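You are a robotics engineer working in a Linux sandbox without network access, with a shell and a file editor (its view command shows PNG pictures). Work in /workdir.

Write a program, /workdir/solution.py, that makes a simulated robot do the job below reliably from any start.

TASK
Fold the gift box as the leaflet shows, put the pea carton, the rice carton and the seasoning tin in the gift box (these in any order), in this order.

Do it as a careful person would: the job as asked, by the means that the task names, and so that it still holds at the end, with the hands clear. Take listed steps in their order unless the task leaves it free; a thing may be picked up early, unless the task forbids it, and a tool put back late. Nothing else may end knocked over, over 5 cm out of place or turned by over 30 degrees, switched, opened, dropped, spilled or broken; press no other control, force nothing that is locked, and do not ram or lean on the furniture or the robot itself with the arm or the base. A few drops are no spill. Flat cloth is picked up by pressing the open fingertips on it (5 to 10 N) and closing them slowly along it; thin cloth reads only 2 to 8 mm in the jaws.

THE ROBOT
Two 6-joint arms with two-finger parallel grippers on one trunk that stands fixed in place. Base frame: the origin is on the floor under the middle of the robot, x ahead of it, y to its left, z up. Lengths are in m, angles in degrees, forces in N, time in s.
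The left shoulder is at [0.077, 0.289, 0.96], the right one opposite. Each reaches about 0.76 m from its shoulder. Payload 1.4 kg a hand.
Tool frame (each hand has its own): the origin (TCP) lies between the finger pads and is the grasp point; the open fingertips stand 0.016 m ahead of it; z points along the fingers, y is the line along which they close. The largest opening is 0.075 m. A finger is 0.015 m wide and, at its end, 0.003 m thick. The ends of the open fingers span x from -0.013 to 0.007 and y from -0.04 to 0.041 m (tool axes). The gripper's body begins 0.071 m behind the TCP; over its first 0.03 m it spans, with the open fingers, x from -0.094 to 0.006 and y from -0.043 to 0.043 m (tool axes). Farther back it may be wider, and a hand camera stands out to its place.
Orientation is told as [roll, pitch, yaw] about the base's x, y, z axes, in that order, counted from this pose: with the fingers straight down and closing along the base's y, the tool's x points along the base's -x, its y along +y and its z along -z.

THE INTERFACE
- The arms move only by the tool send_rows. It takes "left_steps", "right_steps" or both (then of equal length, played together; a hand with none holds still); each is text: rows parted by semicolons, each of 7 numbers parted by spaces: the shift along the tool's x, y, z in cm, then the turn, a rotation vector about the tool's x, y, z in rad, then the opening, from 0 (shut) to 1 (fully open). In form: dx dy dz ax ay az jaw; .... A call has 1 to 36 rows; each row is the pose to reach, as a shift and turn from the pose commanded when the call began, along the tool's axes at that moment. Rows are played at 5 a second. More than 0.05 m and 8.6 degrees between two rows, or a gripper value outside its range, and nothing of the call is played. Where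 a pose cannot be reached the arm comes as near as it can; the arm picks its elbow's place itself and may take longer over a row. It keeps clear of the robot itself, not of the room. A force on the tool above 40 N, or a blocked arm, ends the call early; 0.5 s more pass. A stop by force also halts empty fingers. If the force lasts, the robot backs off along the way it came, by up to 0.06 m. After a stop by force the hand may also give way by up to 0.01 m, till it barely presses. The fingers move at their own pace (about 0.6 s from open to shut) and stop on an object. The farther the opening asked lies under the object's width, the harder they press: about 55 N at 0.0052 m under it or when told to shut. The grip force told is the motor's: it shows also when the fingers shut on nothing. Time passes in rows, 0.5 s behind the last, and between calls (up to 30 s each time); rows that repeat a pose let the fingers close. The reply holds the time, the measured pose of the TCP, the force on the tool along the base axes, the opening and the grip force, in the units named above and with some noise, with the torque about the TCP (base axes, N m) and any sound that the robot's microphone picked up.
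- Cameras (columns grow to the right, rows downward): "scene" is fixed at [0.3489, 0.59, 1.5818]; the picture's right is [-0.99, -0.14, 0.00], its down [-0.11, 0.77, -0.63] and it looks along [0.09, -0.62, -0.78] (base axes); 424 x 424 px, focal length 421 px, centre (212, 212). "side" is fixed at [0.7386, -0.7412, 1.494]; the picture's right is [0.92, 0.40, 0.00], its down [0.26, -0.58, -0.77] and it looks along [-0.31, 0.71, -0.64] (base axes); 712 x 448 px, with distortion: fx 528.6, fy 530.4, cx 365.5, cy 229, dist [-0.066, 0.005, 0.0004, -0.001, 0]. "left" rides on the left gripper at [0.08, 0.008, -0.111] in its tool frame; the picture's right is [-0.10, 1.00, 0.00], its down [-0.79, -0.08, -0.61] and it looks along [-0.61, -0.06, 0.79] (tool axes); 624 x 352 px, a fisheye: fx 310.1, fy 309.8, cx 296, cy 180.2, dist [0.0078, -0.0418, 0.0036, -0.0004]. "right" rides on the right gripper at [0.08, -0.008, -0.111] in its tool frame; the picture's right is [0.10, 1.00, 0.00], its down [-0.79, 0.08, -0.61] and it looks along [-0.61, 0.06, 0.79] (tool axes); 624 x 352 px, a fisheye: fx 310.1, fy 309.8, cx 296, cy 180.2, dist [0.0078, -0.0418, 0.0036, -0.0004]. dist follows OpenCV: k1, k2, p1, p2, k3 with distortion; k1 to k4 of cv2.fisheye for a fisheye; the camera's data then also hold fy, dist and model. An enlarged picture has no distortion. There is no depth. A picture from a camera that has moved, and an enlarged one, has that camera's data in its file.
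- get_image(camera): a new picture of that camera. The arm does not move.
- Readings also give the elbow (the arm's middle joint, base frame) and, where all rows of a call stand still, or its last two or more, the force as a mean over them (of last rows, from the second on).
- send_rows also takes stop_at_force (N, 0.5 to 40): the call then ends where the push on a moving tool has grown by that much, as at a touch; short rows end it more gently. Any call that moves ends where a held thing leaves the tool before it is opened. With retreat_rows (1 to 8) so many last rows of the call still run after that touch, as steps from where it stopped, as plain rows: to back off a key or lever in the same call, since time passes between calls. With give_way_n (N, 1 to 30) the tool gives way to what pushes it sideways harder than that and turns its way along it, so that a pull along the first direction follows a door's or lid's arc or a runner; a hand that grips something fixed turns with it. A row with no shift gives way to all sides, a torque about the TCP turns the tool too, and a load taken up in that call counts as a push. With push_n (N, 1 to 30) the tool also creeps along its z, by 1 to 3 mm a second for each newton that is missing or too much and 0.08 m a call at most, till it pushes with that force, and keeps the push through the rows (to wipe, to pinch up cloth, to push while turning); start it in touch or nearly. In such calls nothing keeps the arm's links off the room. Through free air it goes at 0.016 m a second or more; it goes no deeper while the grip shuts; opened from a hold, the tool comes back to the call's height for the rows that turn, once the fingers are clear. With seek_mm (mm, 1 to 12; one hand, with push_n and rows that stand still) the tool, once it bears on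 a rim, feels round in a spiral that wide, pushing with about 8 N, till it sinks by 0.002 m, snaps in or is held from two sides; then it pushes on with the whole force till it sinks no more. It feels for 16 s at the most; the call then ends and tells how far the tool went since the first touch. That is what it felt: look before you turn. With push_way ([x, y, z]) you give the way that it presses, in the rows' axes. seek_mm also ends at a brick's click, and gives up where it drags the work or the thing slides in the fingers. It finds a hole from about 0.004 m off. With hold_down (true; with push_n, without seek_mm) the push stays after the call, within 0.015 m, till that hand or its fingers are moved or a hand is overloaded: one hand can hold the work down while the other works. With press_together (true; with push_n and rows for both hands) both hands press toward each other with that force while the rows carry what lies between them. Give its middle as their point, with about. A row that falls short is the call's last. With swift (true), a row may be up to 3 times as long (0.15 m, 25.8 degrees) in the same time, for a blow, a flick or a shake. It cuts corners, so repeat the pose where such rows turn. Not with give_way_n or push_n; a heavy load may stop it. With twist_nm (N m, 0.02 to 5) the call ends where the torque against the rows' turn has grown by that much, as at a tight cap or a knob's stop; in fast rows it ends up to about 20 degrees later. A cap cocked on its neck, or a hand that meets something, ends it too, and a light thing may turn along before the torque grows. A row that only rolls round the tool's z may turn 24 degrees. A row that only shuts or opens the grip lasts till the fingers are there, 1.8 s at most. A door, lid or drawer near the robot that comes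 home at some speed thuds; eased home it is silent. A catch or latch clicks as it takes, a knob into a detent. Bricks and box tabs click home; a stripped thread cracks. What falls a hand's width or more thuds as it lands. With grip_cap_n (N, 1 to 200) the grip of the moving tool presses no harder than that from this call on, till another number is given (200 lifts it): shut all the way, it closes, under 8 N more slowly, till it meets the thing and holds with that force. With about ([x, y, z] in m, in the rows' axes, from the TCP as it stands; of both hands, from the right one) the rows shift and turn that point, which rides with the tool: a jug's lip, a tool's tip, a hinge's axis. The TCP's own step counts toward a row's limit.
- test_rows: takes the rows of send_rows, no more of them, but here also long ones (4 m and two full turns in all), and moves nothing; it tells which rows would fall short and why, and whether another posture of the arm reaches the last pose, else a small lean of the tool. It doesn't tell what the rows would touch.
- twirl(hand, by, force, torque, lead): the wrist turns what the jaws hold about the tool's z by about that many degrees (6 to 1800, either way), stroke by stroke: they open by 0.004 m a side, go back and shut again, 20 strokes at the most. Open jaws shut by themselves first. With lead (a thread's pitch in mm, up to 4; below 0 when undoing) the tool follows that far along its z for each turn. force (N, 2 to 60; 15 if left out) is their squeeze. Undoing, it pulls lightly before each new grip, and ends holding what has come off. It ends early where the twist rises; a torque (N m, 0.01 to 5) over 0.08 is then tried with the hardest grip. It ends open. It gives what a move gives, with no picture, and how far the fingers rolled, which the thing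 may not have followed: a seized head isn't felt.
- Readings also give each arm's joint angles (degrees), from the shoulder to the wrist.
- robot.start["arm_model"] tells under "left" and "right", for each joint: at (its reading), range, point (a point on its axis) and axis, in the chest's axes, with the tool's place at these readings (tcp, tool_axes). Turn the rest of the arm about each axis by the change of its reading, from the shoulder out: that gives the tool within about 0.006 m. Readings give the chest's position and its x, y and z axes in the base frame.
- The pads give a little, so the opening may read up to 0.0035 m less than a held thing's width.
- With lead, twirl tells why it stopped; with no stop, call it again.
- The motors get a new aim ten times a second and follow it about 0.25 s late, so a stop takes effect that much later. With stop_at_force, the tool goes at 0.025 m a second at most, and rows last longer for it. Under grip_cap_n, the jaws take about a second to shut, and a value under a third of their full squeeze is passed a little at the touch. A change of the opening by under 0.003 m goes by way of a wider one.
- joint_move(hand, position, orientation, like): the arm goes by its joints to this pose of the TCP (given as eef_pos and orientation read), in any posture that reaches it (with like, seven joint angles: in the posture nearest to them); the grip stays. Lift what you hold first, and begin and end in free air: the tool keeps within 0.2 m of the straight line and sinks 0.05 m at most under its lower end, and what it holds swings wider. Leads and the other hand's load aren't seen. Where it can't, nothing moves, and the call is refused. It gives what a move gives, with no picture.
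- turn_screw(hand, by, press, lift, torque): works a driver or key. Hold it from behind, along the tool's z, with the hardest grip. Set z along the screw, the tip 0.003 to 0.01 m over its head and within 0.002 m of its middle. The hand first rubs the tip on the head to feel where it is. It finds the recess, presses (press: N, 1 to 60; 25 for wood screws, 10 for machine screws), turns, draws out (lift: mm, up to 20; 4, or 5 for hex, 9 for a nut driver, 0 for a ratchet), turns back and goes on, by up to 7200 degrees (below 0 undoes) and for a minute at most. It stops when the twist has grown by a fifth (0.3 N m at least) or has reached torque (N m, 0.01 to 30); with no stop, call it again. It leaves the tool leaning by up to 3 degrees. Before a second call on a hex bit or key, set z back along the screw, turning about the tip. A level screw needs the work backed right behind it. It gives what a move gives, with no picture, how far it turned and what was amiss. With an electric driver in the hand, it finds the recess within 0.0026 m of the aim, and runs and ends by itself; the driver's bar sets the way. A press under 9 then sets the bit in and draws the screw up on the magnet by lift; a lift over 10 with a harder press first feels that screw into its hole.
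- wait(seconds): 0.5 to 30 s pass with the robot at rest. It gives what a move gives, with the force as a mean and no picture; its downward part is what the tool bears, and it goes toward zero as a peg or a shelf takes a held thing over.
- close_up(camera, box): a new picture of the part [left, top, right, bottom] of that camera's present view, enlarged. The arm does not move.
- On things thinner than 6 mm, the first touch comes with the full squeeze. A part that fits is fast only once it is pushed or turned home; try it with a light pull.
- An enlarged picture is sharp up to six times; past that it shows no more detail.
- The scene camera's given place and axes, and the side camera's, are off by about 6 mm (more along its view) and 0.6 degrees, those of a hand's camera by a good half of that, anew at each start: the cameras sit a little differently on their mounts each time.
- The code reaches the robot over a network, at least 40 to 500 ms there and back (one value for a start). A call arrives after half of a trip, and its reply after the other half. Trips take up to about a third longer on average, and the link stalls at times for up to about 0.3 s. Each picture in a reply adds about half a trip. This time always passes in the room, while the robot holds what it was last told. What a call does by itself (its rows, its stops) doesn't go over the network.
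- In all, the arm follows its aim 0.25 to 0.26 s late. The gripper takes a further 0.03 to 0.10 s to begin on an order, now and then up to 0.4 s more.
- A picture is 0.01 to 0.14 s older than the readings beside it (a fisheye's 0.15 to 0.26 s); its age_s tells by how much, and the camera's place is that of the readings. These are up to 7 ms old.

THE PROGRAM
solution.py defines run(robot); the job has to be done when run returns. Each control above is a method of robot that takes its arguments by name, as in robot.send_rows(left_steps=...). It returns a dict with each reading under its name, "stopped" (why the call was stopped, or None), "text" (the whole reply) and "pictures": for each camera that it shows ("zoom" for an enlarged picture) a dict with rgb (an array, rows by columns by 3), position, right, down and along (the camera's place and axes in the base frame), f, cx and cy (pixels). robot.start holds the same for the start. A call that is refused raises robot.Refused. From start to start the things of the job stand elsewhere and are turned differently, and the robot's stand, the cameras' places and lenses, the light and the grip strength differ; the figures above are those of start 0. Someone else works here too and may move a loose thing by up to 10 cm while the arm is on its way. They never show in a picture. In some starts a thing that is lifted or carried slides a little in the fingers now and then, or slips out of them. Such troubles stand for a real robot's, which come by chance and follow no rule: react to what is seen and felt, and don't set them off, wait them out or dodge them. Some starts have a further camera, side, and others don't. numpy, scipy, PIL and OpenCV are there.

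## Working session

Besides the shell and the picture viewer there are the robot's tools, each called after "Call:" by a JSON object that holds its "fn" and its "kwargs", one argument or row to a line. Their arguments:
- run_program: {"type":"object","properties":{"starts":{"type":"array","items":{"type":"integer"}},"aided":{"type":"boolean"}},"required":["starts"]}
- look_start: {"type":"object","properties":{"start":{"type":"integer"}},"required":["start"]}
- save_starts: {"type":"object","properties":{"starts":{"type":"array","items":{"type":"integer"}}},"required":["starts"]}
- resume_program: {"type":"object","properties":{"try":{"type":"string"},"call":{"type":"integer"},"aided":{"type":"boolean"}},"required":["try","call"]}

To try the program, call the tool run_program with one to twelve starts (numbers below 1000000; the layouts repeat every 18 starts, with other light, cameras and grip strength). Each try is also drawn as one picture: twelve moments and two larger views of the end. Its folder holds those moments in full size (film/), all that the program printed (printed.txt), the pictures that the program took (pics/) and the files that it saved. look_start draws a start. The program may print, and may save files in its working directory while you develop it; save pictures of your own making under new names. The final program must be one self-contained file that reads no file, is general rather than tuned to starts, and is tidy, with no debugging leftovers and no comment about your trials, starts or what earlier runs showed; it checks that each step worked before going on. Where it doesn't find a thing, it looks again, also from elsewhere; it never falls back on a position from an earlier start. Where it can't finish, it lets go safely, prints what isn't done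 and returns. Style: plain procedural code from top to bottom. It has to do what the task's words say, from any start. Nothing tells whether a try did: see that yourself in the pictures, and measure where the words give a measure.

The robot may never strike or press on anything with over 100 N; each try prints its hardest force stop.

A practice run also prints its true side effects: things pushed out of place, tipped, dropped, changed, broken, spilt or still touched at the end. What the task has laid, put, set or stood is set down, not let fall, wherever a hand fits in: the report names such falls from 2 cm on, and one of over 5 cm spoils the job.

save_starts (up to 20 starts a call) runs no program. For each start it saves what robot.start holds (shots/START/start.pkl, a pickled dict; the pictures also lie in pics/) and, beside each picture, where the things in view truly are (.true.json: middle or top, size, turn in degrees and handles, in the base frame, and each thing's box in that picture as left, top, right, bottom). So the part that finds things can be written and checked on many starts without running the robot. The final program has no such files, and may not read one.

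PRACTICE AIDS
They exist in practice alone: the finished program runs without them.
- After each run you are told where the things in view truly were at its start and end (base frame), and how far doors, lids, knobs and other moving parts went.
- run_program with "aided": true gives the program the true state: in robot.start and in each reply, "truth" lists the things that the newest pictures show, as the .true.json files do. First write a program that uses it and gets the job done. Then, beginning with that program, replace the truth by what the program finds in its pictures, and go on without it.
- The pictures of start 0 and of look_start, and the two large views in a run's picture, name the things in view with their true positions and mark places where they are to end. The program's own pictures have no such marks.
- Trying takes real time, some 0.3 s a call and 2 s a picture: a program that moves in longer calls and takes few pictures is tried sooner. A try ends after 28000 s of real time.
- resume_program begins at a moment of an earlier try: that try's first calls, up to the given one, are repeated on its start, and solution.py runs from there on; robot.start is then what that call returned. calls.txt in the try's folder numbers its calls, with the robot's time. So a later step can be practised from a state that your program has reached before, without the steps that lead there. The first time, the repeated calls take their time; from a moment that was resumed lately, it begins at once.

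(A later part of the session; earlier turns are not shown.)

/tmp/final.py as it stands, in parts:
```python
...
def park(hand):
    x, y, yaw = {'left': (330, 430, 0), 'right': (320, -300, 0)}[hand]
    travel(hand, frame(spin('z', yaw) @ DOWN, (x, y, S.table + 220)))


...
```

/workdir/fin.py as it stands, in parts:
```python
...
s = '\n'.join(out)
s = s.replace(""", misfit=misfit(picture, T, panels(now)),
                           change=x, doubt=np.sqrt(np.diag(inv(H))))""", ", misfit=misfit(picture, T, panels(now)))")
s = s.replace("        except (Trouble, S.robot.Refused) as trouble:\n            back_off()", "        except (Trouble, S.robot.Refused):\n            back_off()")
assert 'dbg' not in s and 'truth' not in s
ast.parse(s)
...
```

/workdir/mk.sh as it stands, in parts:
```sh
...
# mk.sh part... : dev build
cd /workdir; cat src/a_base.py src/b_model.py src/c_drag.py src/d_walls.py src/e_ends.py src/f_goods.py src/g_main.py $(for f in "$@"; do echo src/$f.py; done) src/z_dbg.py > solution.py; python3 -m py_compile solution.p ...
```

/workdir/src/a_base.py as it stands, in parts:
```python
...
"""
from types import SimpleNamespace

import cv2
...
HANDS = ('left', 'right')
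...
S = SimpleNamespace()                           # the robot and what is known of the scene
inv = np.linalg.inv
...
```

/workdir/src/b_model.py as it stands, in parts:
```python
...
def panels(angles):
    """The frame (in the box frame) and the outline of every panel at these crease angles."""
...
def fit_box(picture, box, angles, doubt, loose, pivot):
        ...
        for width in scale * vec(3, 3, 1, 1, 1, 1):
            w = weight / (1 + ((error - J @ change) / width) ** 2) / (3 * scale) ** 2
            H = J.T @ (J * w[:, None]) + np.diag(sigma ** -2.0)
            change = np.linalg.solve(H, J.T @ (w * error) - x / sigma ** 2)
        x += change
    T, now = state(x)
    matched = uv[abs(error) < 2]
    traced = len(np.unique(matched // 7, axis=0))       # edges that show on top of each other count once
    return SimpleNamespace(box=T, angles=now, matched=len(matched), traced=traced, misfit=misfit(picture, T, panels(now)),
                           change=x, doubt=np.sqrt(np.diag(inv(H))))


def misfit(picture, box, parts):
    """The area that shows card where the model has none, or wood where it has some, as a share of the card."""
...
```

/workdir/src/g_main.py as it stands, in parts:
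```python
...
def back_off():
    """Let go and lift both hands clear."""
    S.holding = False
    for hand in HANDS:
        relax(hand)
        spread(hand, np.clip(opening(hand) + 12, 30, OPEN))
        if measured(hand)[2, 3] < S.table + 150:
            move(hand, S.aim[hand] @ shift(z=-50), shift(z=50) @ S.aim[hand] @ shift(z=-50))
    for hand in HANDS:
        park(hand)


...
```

```bash
cd /workdir; cat src/e_ends.py
```

```text
# ---------------------------------------------------------------- moving the box by a wall

def swap_ends():
    """Count the box's sides and ends from the other end."""
    S.box = S.box @ turn('z', 180)
    S.angles = {(name[0], *(-side for side in name[1:])): angle for name, angle in S.angles.items()}


def free_walls():
    """How unsure the long walls' angles are; a closed end holds them upright."""
    return {('wall', s): 3 for s in SIDES if max(S.angles['end', e] for e in SIDES) < 75}


def take_wall(hand, s, along, R, height=28):
    point = vec(s * (HALF_WIDTH + height / np.tan(np.radians(S.angles['wall', s]))), along, height)
    travel(hand, pose(hand, point, R, TIP + UP * 70))
    move(hand, pose(hand, point, R, TIP + UP * 35), jaw=50)
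    arrive(hand, pose(hand, point, R), step=12)
    width = grip(hand)
    dbg('take', hand)
    if not 1 < width < 6:
        raise Trouble('the %s hand missed the wall' % hand)


def let_go(hand, width=30):
    relax(hand)
    spread(hand, width)
    move(hand, S.aim[hand] @ shift(z=-70))


def carry(goal):
    """Slide the box to a pose by one long wall, turning it where its flaps have room."""
    hand = 'left'
    release()

    def path(twist):
        stops = [S.box, goal]
        if abs(twist) > 60:
            stops[1:1] = [level_frame(*S.turning_spot, heading(S.box) + share * twist) for share in (0.25, 0.5, 0.75)]
        return [between(start, end, share) for start, end in zip(stops, stops[1:])
                for share in np.linspace(0, 1, int(abs(wrap(heading(end) - heading(start))) / 7) + 2)[1:]]

    def space(s, R, twist):
        return room(hand, *[box @ frame(R, (s * HALF_WIDTH, 0, 45)) for box in [S.box, *path(twist)[::-4]]])

    twist = wrap(heading(goal) - heading(S.box))
    s, R, twist = max([(s, axes(closing), way) for s in SIDES if S.angles['wall', s] > 60 for closing in (0, 180)
                       for way in (twist, twist - 360 * np.sign(twist)) if abs(way) < 200], key=lambda way: space(*way))
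    dbg('carry s %d twist %.0f room %.0f' % (s, twist, space(s, R, twist)))
    spread(hand)
    sight(hand, vec(0, 0, 120), R, free_walls())
    take_wall(hand, s, 0, R)
    held = inv(S.box) @ S.aim[hand]
    move(hand, *[box @ held for box in path(twist)], step=18)
    arrive(hand, S.aim[hand])
    S.box = goal
    dbg('carried', hand)
    let_go(hand)


def overhangs():
    """Whether pressing on the near wall would tip the box over the table's edge."""
    return S.box[0, 3] - HALF_WIDTH < S.table_edge + 12


def hold():
    """At the bench the right hand takes the near wall and keeps the box down, for the left to work on its far end."""
    for tries_left in reversed(range(3)):
        if S.holding:
            return
        if apart(S.box, S.bench) > 40 or overhangs():
            carry(S.bench)
        travel('left', pose('left', vec(0, 200, 150), axes(90)))
        spread('right')
        sight('right', vec(-30, -200, 135), axes(180), free_walls())
        if apart(S.box, S.bench) > 70 or (overhangs() and tries_left):
            park('right')
            continue
        lean = -4 if free_walls() else -1       # a wall leaning inward would bar the end's top strip
        take_wall('right', -1, -55, axes(180, lean, -30))
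        press('right', TIP, 8)
        dbg('held', 'right')
        S.holding = True
    if not S.holding:
        raise Trouble('the box does not stay where it is put')


def park(hand):
    x, y, yaw = {'left': (330, 430, 0), 'right': (320, -300, 0)}[hand]
    travel(hand, frame(spin('z', yaw) @ DOWN, (x, y, S.table + 220)))


def release():
    if S.holding:
        S.holding = False
        let_go('right')
        park('right')


# ---------------------------------------------------------------- the ears and the ends

def look_at_ears():
    """Measure the far ears from beyond them, where they stand out against the table unless they are in."""
    ears = [('ear', s, 1) for s in SIDES]
    guesses = [{}] + [{ear: angle} for ear in ears for angle in (75, 0) if abs(angle - S.angles[ear]) > 30]
    loose = {**{ear: 6 for ear in ears if S.angles[ear] < 80}, **{('wall', s): 2 for s in SIDES}}
    spread('left')
    sight('left', vec(0, 165, 120), axes(0), loose, guesses)


def fold_ear(s):
    """Take an ear between the jaws, swing it in as far as it goes and hold it there till the crease has set."""
    hand, lever, height = 'left', 42, 31
    angle = S.angles['ear', s, 1]
    first, hinge = max(angle, 5), vec(s * HALF_WIDTH, EAR_HINGE, height)
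    R = lambda a: axes(90 - 90 * s + s * min(a, 163))
    swung = lambda a, force=None: pose(hand, hinge + lever * vec(-s * sin(a), cos(a), 0), R(a), force=force)
    lean = s * height / np.tan(np.radians(S.angles['wall', s]))
    spot = hinge + vec(lean - s * lever * sin(angle), lever * cos(angle), 0)
    travel(hand, pose(hand, spot + UP * 60, R(first)))
    move(hand, pose(hand, spot + UP * 35, R(first)), jaw=50)
    arrive(hand, pose(hand, spot, R(first)), step=12)
    move(hand, swung(first), jaw=0, step=5, rest=3, grip_cap_n=200)
    dbg('ear', hand)
    if opening(hand) > 1:
        move(hand, *map(swung, np.linspace(first, 178, int((178 - first) / 6.5) + 2)))
        wait(6)
        dbg('ear over', hand, 'right')
    if opening(hand) > 1:
        move(hand, *map(swung, np.linspace(170, 90, 13)))
        move(hand, swung(90, vec(-5 * s, 0, -2)), step=6, rest=2)       # the ear draws its wall upright again
        dbg('drawn', hand)
        relax(hand)
        S.angles['ear', s, 1] = 90
    else:
        S.angles['ear', s, 1] = min(angle + 40, 75)
    spread(hand, 25)
    rise(hand, 70)


def fold_ears():
    hold()
    for _ in range(7):
        look_at_ears()
        out = [s for s in SIDES if S.angles['ear', s, 1] < 80]
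        if not out:
            return
        fold_ear(out[0])
    raise Trouble('an ear does not stay in')


def at_flap(side, y, z, lean, width=0, force=(0, 0)):
    """The left hand's command with one fingertip (-1 the inner, 1 the outer) here, pushing inward and down."""
    return pose('left', vec(0, y, z), axes(90, -lean, -max(0, lean - 25)), finger(side, width), -vec(0, *force))


def push_upright(side, width, stages):
    """Swing the outer end wall up against the ears; where it stops tells where the end of the box is.

    A stage is the fingertip's angle and radius about the hinge, the hand's lean and its push."""
    move('left', *[at_flap(side, HALF_LENGTH + r * cos(a), r * sin(a), lean, width, (push, 0))
                   for a, r, lean, push in stages], step=10, rest=1)
    dbg('upright', 'left')
    offset = apply(in_box('left'), finger(side, width))[1] - (HALF_LENGTH + (4.5 if side < 0 else 1.5))
    if abs(offset) > 25:
        raise Trouble('the end flap does not come upright')
    S.box = S.box @ shift(y=offset)


def sweep(*stages):
    """Lead the inner fingertip through stages of y, z, lean, opening, inward push and downward push.

    A call also ends where the flap loses touch with one finger; the sweep then goes on from there."""
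    for _ in range(5):
        stopped = move('left', *[at_flap(-1, y, z, lean, width, force) for y, z, lean, width, *force in stages],
                       jaw=[stage[3] for stage in stages], step=6, grip_cap_n=200)
        dbg('swept', 'left')
        if not stopped:
            return
        if 'force' in stopped:
            break
        tip = apply(in_box('left'), finger(-1, opening('left')))[1:]
        stages = stages[np.argmin([np.linalg.norm(tip - stage[:2]) for stage in stages]):]
    raise Trouble('the end flap resists')


def lift_flap():
    """Tip the box up to get the shut fingers under the flap, raise it, open the jaws and bend it over."""
    hand = 'left'
    reach = np.interp(S.angles['top', 1] + S.angles['inner', 1], [25, 60], [90, 46])
    spread(hand, 0)
    travel(hand, at_flap(-1, 255, 60, 42))
    arrive(hand, at_flap(-1, 250, 24, 42), step=15)
    down, held = measured('right'), S.aim['right']
    move('right', down, shift(z=24) @ about(rotmat(11 * S.box[:3, 0]), apply(down, TIP)) @ down, step=12, rest=1)
    dbg('lifted', hand, 'right')
    stopped = move(hand, at_flap(-1, HALF_LENGTH + reach - 3, 24, 42), step=12)
    dbg('under', hand, 'right')
    move('right', down, held, step=8)
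    dbg('lowered', hand, 'right')
    if stopped:
        raise Trouble('the fingers do not get under the end flap')
    arc = ((28, 86, 42, 1), (40, 82, 42, 1.5), (55, 72, 36, 2.5), (70, 54, 22, 4), (84, 42, 10, 7))
    push_upright(-1, 0, [(a, min(r, reach), lean, push) for a, r, lean, push in arc])
    sweep((118, 52, 10, 0, 4, 0), (118, 58, 14, 15, 3, 0), (118, 66, 18, 30, 2, 0), (117, 76, 21, 45, 2, 0),
          (115, 86, 24, 60, 2, 0), (111, 93, 25, 60, 2, 0))
    sweep((98, 93, 25, 60, 3, 1), (86, 85, 26, 60, 3, 2), (77, 74, 28, 60, 2.5, 3), (72, 62, 30, 60, 1.5, 4))


def catch_flap():
    """Take a flap that has been rolled but has sprung open between the jaws."""
    hand, width = 'left', 60
    spread(hand, width)
    start = at_flap(1, 178, 24, 42, width)
    travel(hand, start @ shift(z=-60))
    move(hand, start, step=12)
    push_upright(1, width, ((40, 44, 42, 1), (55, 43, 42, 2), (70, 42, 38, 4), (86, 40, 32, 7)))
    sweep((64, 66, 30, width, 4, 2))


def squeeze_end():
    """Close the jaws on the double wall low down, till its tabs stand over their slots."""
    hand = 'left'
    sweep((71, 57, 30, 52, 2, 4), (73, 45, 22, 44, 3, 4), (79, 34, 12, 36, 4, 3), (84, 25, 4, 31, 3, 2))
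    for height in (12, 8, 8, 12, 5):
        sweep((87, height + 4, 0, 32, 1, 2), (91, height, 0, 26, 0, 2))
        width = grip(hand)
        dbg('squeezed', hand)
        S.curled = width > 7
        if not 7 < width < 27:
            break
        S.box = S.box @ shift(y=apply(in_box(hand), TIP)[1] - (HALF_LENGTH + 1.5 - width / 2))
        if width < 11:
            return
    raise Trouble('the jaws do not close on the double wall')


def stroke_end():
    """Slide the pads down the double wall, to take its tabs into their slots."""
    hand = 'left'
    for stroke in range(4):
        if stroke:
            height = np.clip(apply(in_box(hand), TIP)[2] + 16, 18, 32)
            relax(hand)
            spread(hand, 14)
            move(hand, pose(hand, vec(0, 109, height), axes(90)), step=8)
            grip(hand, 12)
        move(hand, at_flap(-1, 109.5, 9, 0, force=(0, 26)), jaw=0, step=4, rest=2, grip_cap_n=12)
        dbg('pushed', hand)
        if S.clicks:
            break
    relax(hand)
    spread(hand, 30)
    dbg('open', hand)
    rise(hand, 90)


def seat_end():
    """Press the top of the double wall with both fingertips, over the tabs."""
    hand, R, at = 'left', axes(0), TIP - vec(3, 0, 0)
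    travel(hand, pose(hand, vec(0, 108, 90), R, at))
    arrive(hand, pose(hand, vec(0, 108, 70), R, at), jaw=70)
    move(hand, *[pose(hand, vec(0, 108, 56), R, at, -UP * force) for force in (4, 10, 16, 20)], step=4, rest=1)
    dbg('top', hand)
    relax(hand)
    rise(hand, 60)


def look_at_end():
    """Measure the far end. Tells whether its outer wall stands."""
    folds = [(kind, 1) for kind in ('end', 'top', 'inner')]
    shapes = [(90, 87, 93)] * S.squeezed + [(0, 0, 0), (0, 60, 5), (45, 15, 5), (51, 52, 2), (50, 45, 55)]
    spread('left')
    sight('left', vec(-30, 125, 130), axes(90), dict.fromkeys(folds, 5), [dict(zip(folds, shape)) for shape in shapes])
    return S.angles['end', 1] > 75


def straighten_wall():
    """Draw the far long wall upright: leaning outward, it lifts its ear into the way of the top strip."""
    hand = 'left'
    take_wall(hand, 1, 30, axes(0))
    move(hand, pose(hand, vec(HALF_WIDTH, 30, 28), axes(0, 3), force=vec(-3, 0, -4)), step=5, rest=4)
    dbg('straight', hand)
    let_go(hand)


def roll_end():
    """Raise the end wall and bring its inner wall over the ears and down to the floor."""
    if S.curled and S.angles['end', 1] > 30:
        catch_flap()
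    else:
        S.curled = True
        lift_flap()
    S.angles.update({('ear', s, 1): 90 for s in SIDES})
    squeeze_end()
    S.squeezed = True
    stroke_end()


def close_end():
    """Work at the far end till both its tabs have clicked home and it stands by itself."""
    pressed = False
    for tries_left in reversed(range(4)):
        hold()
        if not look_at_end() or pressed:
            roll_end()
            if not look_at_end():
                straighten_wall()
                continue
        release()       # a held wall would keep its ear up against the top strip
        seat_end()
        pressed = True
        if look_at_end() and S.clicks >= min(2, tries_left):
            S.angles.update({('end', 1): 90, ('top', 1): 87, ('inner', 1): 93, ('wall', 1): 89, ('wall', -1): 89})
            S.clicks, S.squeezed = 0, False
            return
    raise Trouble('the tabs of an end wall have not clicked home')
```

```bash
cd /workdir; cat src/f_goods.py; cat sm.sh; cat sq.sh
```

```text
# ---------------------------------------------------------------- the goods and how they look

PEAS, RICE, TIN = GOODS = ('pea carton', 'rice carton', 'seasoning tin')
TALL = 44
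WIDTH = {PEAS: 44, RICE: 44, TIN: 50}
LOOKOUTS = [(330, -190, 240, 0), (480, -210, 220, 0), (330, -330, 220, 0), (470, -330, 200, 0), (330, -60, 220, 20),
            (420, -300, 200, 70), (340, 60, 170, 100)]      # x, y, height and yaw of the right hand
TINTS = {PEAS: (-0.45, -0.1), RICE: (0, -0.48), TIN: (-0.15, 0.27), 'card': (0.56, 0.23), 'wood': (0, 0)}


def corners(name):
    """The corners of a thing, from its middle; a carton's length lies along X."""
    ring = [(25 * cos(a), 25 * sin(a)) for a in range(0, 360, 15)] if name == TIN else rectangle(-47.5, 47.5, -22, 22)
    return np.array([(x, y, side * TALL / 2) for x, y in ring for side in SIDES])


def sort_pixels(hand):
    """A new picture, placed where the hand truly is, with a mask for each colour and one for what is hidden."""
    picture = photograph(hand)
    picture['pose'] = actual(hand) @ inv(measured(hand)) @ picture['pose']
    hidden = grow(own_fingers(picture, hand, actual(hand)) | (picture['smooth'].max(-1) < 16), 5)
    tints = tint(picture['smooth']) - WOOD
    nearest = np.argmin([np.linalg.norm(tints - colour, axis=-1) for colour in TINTS.values()], 0)
    return dict(picture, hidden=hidden, **{name: (nearest == k) & ~hidden for k, name in enumerate(TINTS)})


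def blobs(mask):
    """The larger patches of a mask, each filled out to its convex hull; the largest first."""
    clean = solid(mask)
    count, labels, stats, _ = cv2.connectedComponentsWithStats(grow(clean, 2).astype(np.uint8))
    return [cv2.fillConvexPoly(np.zeros_like(clean), cv2.convexHull(cv2.findNonZero(clean * (labels == k))), 1).view(bool)
            for k in 1 + np.argsort(-stats[1:, cv2.CC_STAT_AREA])[:6] if stats[k, cv2.CC_STAT_AREA] > 250]


def fit_good(picture, name, blob, unknown):
    """The pose in which a thing's outline best matches a patch of its colour, and how well (1 at best)."""
    level = S.table + 7 + TALL / 2
    x, y = np.meshgrid(np.arange(S.table_edge + 15, 800, 6), np.arange(-550, 450, 6))
    uv = pixels(picture, apply(inv(picture['pose']), np.dstack([x, y, 0 * x + level])))
    miss = np.linalg.norm(uv - np.mean(np.nonzero(blob), 1)[::-1], axis=-1)
    if miss.min() > 8:
        return None, 0
    gain, points = np.where(blob, 1, np.where(unknown, 0, -1)).astype(np.int8), corners(name)
    place = lambda v: frame(spin('z', v[3]), v[:3])
    score = lambda v: gain[shadow(picture, apply(place(v), points))].sum() / blob.sum() - 0.01 * ((v[2] - level) / 8) ** 2
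    toward = vec(x.flat[miss.argmin()], y.flat[miss.argmin()], level) - picture['pose'][:3, 3]
    v = max([np.r_[picture['pose'][:3, 3] + toward, yaw] for yaw in range(0, 180, 15)], key=score)
    best, ways = score(v), np.vstack([np.eye(4)[[0, 1, 3]], np.r_[toward / np.linalg.norm(toward), 0]])
    for step in (12, 6, 3, 1.5, 0.7):
        for _ in range(6):
            better = max([v + step * side * way for way in ways for side in SIDES], key=score)
            if score(better) <= best:
                break
            v, best = better, score(better)
    covered = shadow(picture, apply(place(v), points))
    overlap = (covered & blob).sum()
    visible = overlap / (covered.sum() + 1)     # other things are grey too, so more of the tin has to show
    return place(v), min(overlap / ((covered & ~unknown) | blob).sum(), visible * (1 if name == TIN else 1.5))


def find_goods(names):
    """Look for these things with the right hand's camera. Tells which of them it made out."""
    picture = sort_pixels('right')
    patches = {name: blobs(picture[name]) for name in (PEAS, RICE)}
    cartons = np.any([picture['hidden']] + [found[0] for found in patches.values() if found], 0)
    patches[TIN] = blobs(picture[TIN] & ~grow(cartons, 2))
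    seen = []
    for name in names:
        unknown = cartons | picture['card']
        place, match = max([fit_good(picture, name, blob, unknown) for blob in patches[name]],
                           key=lambda fit: fit[1], default=(None, 0))
        dbg_good(picture, name, place, match)
        if match > 0.78:
            S.goods[name] = place
            seen.append(name)
    return seen


def survey_goods(names):
    """Look from one place after another, each time beginning with a new one. Tells which things were found."""
    spread('right')
    missing = set(names)
    for _ in range(len(S.lookouts)):
        if missing:
            x, y, height, yaw = S.lookouts[0]
            S.lookouts = S.lookouts[1:] + S.lookouts[:1]
            travel('right', frame(spin('z', yaw) @ DOWN, (x, y, S.table + height)))
            calibrate_mount('right')
            missing -= set(find_goods(missing))
    return set(names) - missing


# ---------------------------------------------------------------- packing

SLOTS = {PEAS: -58, RICE: 58, TIN: 0}           # along the box; the cartons lie across it
PADS = TIP - vec(3, 0, 6)                       # the point of the tool that comes to a thing's middle


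def clear_pose(x, y, direction):
    """The pose of the box, from this y on leftward, that keeps it off the goods and their board."""
    reach = np.abs(np.vstack([apply(T, np.c_[outline, 0 * outline[:, 0]]) for T, outline in panels(S.angles)])).max(0)
    for y in range(y, 300, 5):
        T = level_frame(x, y, direction)
        spots = [apply(inv(T), good[:3, 3]) for good in S.goods.values()]
        if all(np.linalg.norm(np.maximum(np.abs(spot) - (HALF_WIDTH, reach[1], 99), 0)) > 100 for spot in spots):
            break
    return T


def slot(name):
    return S.box @ shift(0, SLOTS[name], CARD + TALL / 2)


def around(middle, closing, lean, pitch, at=PADS):
    """The command that has the right hand's jaws round a thing with this middle."""
    return command('right', middle @ frame(axes(closing, lean, pitch), UP * 0.4 * abs(lean)) @ shift(*-at))


def plan_transfer(name):
    """The most upright way to take a thing and set it down level: closing directions for both, lean and pitch."""
    def easiest(middle, closings, lean, pitch):
        poses = [around(middle, closing, lean, pitch) for closing in closings]
        return max(zip([room('right', T, T @ shift(z=-75), shift(z=90) @ T) for T in poses], closings))

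    if name == TIN:     # the fingers go down best across the box, clear of the cartons
        takes, square, skews, leans = range(0, 360, 45), 0, (0, 15, -15, 30, -30), [0]
    else:
        takes, square, skews, leans = (90, 270), 90, [0], (0, 8, -8, 16, -16, 24, -24)
    sets = {(skew, pitch): easiest(slot(name), (square + skew, square + skew + 180), 0, pitch)
            for skew in skews for pitch in (0, -10, 10, -20, 20, -30, -40)}
    for lean, skew, pitch in sorted([(lean, *way) for lean in leans for way in sets if sets[way][0] > 6],
                                    key=lambda way: np.abs(way) @ (2, 2, 1)):
        space, closing = easiest(S.goods[name], takes, lean, pitch)
        if space > 6:
            return closing, sets[skew, pitch][1], lean, pitch
    raise Trouble('the %s is out of reach' % name)


def take_good(name):
    """Grip a thing and lift it. Tells how to turn the hand over the box, where the thing sits in it, and where it was."""
    hand = 'right'
    spread(hand)
    for _ in range(4):
        expected = S.goods[name]
        closing, set_closing, lean, pitch = plan_transfer(name)
        dbg('plan %s %s' % (name, (closing, set_closing, lean, pitch)))
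        travel(hand, around(expected, closing, lean, pitch) @ shift(z=-85))
        if not find_goods([name]):
            if not survey_goods([name]):
                break
            continue
        change = inv(expected) @ S.goods[name]
        twist = 0 if name == TIN else wrap(heading(change) - 90, 180)
        middle = S.goods[name] = expected @ frame(spin('z', twist), change[:3, 3])
        if np.linalg.norm(change[:2, 3]) > 25 or abs(twist) > 15:
            continue
        T = around(middle, closing, lean, pitch)
        arrive(hand, T @ shift(z=-45), jaw=WIDTH[name] + 16 if inside(name) else OPEN)
        move(hand, S.aim[hand] @ shift(z=45), step=12)
        at = apply(inv(actual(hand)), middle[:3, 3]) * (1, 0, 1)
        dbg('astride %s' % at, hand)
        if abs(at[2] - PADS[2]) < 16 and abs(grip(hand, 45) - WIDTH[name]) < 8:
            dbg('gripped', hand)
            origin = measured(hand)
            rise(hand, 90)
            return set_closing, pitch, at, origin
        spread(hand, min(OPEN, WIDTH[name] + 20))
        move(hand, measured(hand) @ shift(z=-85))
        spread(hand)
    raise Trouble('the %s could not be gripped' % name)


def check_hold(name):
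    if abs(opening('right') - WIDTH[name]) > 8:
        raise Trouble('the %s slipped out of the fingers' % name)


def lower(name, goal, margin=14):
    """Lower the held thing to where the hand has this command. Tells whether it got there, and then lets go."""
    hand = 'right'
    arrive(hand, shift(z=70) @ goal)
    move(hand, shift(z=-50) @ S.aim[hand])
    move(hand, shift(z=-32) @ S.aim[hand], step=7, rest=1)
    down = measured(hand)[2, 3] - goal[2, 3] < margin
    dbg('down %.1f' % (measured(hand)[2, 3] - goal[2, 3]), hand)
    check_hold(name)
    relax(hand)
    if down:
        spread(hand, opening(hand) + 10)
    rise(hand, 100)
    return down


def view_box(distance=190, along=0):
    """Measure the box with the right hand pointing at its middle from above."""
    ways = [axes(closing, 0, pitch) for pitch in (0, -10, -20) for closing in (90, 270)]
    spot = lambda R: vec(0, along, 25) - distance * R[:, 2]
    R = max(ways, key=lambda R: min(8, room('right', pose('right', spot(R), R))))
    spread('right')
    sight('right', spot(R), R)


def pack(name):
    """Set a thing in its place in the box; if that fails, set it back where it was."""
    hand = 'right'
    view_box()
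    closing, pitch, at, origin = take_good(name)
    held = frame(axes(closing, 0, pitch).T, at)
    try:
        for nudge in (0, 7, -7):
            expected = S.box
            toward_camera = axes(closing)[:, 0] * (75 if name == TIN else 35)
            check_hold(name)
            travel(hand, around(slot(name) @ shift(*toward_camera + UP * 100), closing, 0, pitch, at))
            check_hold(name)
            picture = past_fingers(hand)
            picture['smooth'][grow(shadow(picture, apply(measured(hand) @ held, corners(name))), 12)] = np.nan
            seen = look(hand, picture=picture) or find_box(hand, picture=picture)
            goal = around(slot(name) @ shift(y=nudge * (name == TIN)), closing, 0, pitch, at)
            if seen and apart(expected, S.box) < 30 and lower(name, goal):
                S.goods[name] = slot(name)
                return
        raise Trouble('the %s does not go into the box' % name)
    except (Trouble, S.robot.Refused):
        check_hold(name)
        travel(hand, shift(z=90) @ origin)
        lower(name, origin, margin=60)
        raise


def inside(name):
    """Whether a thing was last seen within the walls, give or take what the camera can tell."""
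    spread_out = np.abs(apply(inv(S.box) @ S.goods[name], corners(name))).max(0)
    return spread_out[0] < HALF_WIDTH + 16 and spread_out[1] < EAR_HINGE + 12


def check_packed():
    """Which things are seen lying in the box."""
    packed = set()
    for distance, along in ((190, 0), (150, -40), (150, 40)):
        if packed != set(GOODS):
            view_box(distance, along)
            packed |= set(filter(inside, find_goods(set(GOODS) - packed)))
    return packed
#!/bin/bash
# sm.sh runprefix : one-line story of each start
for d in runs/$1_start*; do echo "== $d"; awk '$2=="pinch"{printf "P%s ",$1} $2=="land2"{l=$1} $2=="drag"&&l{printf "D%s ",l;l=0} $2=="over"{printf "W%s ",$1} $2=="ear"&&$3=="over"{printf "e%s ",$1} $2=="ear"&&$3!="over"{printf "g"} $2=="carry"{printf "C%s ",$1} $2=="under"{printf "U%s ",$1} $2=="squeezed"{printf "Q "} $2=="top"{printf "T "} $2=="pushed"{printf "p "} $2=="gripped"&&$4=="r"{printf "G%s ",$1} $2=="down"{printf "down%s ",$3} $2=="packed"{printf "%s",substr($0,6,70)} $2=="TROUBLE"||$2=="GAVE"{s=$0; sub(/\|.*/,"",s); printf "\n  [%s] ",s} $2=="SAVE"{printf "S%s ",$1} $1=="!!"{s=substr($0,9,60); sub(/the force on the tool passed its/,"",s); printf "<%s> ",s} $2=="leaned"{printf "L "} $2=="refused"{printf "R "}' $d/log.txt; echo; done
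#!/bin/bash
# sq.sh run start from to [pattern] : the roll of an end, compact
./el.sh runs/$1_start$2 $3 $4 | grep -E "${5:-fit|under|lowered|upright|swept|squeezed|pushed|!!|TROUBLE}" | sed -E 's/ \| l tip//; s/\| r tip.* o[0-9.]+//; s/ e\+\+=[0-9]+//; s/ E\+=(89|90|91)//; s/ lean / L/; s/ t0//; s/(\.[0-9]+)//g; s/[+]=/ /g; s/ d\[[^]]*\]//; s/heard: //' | cut -c1-90
```

```bash
cd /workdir; python3 - <<'E'
import re
def sub(f, a, b):
    s = open('src/'+f).read(); assert s.count(a) == 1, (f, a, s.count(a)); open('src/'+f, 'w').write(s.replace(a, b))
sub('b_model.py', """    return SimpleNamespace(box=T, angles=now, matched=len(matched), traced=traced, misfit=misfit(picture, T, panels(now)),
                           change=x, doubt=np.sqrt(np.diag(inv(H))))""",
"""    fit = SimpleNamespace(box=T, angles=now, matched=len(matched), traced=traced, misfit=misfit(picture, T, panels(now)))
    fit.change, fit.doubt = x, np.sqrt(np.diag(inv(H)))  # dbg
    return fit""")
sub('g_main.py', """    for hand in HANDS:
        park(hand)
""", """    for hand in HANDS:
        with suppress(Trouble):
            park(hand)
""")
sub('a_base.py', "from types import SimpleNamespace\n", "from contextlib import suppress\nfrom types import SimpleNamespace\n")
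s = open('fin.py').read()
a = s.index('s = s.replace(""", misfit'); b = s.index("assert 'dbg'")
s = s[:a] + '''def swap(a, b):
    global s
    assert s.count(a) == 1, a
    s = s.replace(a, b)
swap("    fit = SimpleNamespace(box=T", "    return SimpleNamespace(box=T")
swap("misfit=misfit(picture, T, panels(now)))\\n    return fit\\n", "misfit=misfit(picture, T, panels(now)))\\n")
swap("        except (Trouble, S.robot.Refused) as trouble:\\n            back_off()", "        except (Trouble, S.robot.Refused):\\n            back_off()")
''' + s[b:]
open('fin.py', 'w').write(s)
E
python3 fin.py /tmp/final.py; python3 -m pyflakes /tmp/final.py 2>&1 | head; awk 'length>122{print FILENAME": "FNR": "length}' /tmp/final.py; ./mk.sh
```

```text
1444 lines; longest 134
python3.13: No module named pyflakes
/tmp/final.py: 562: 124
/tmp/final.py: 771: 134
```

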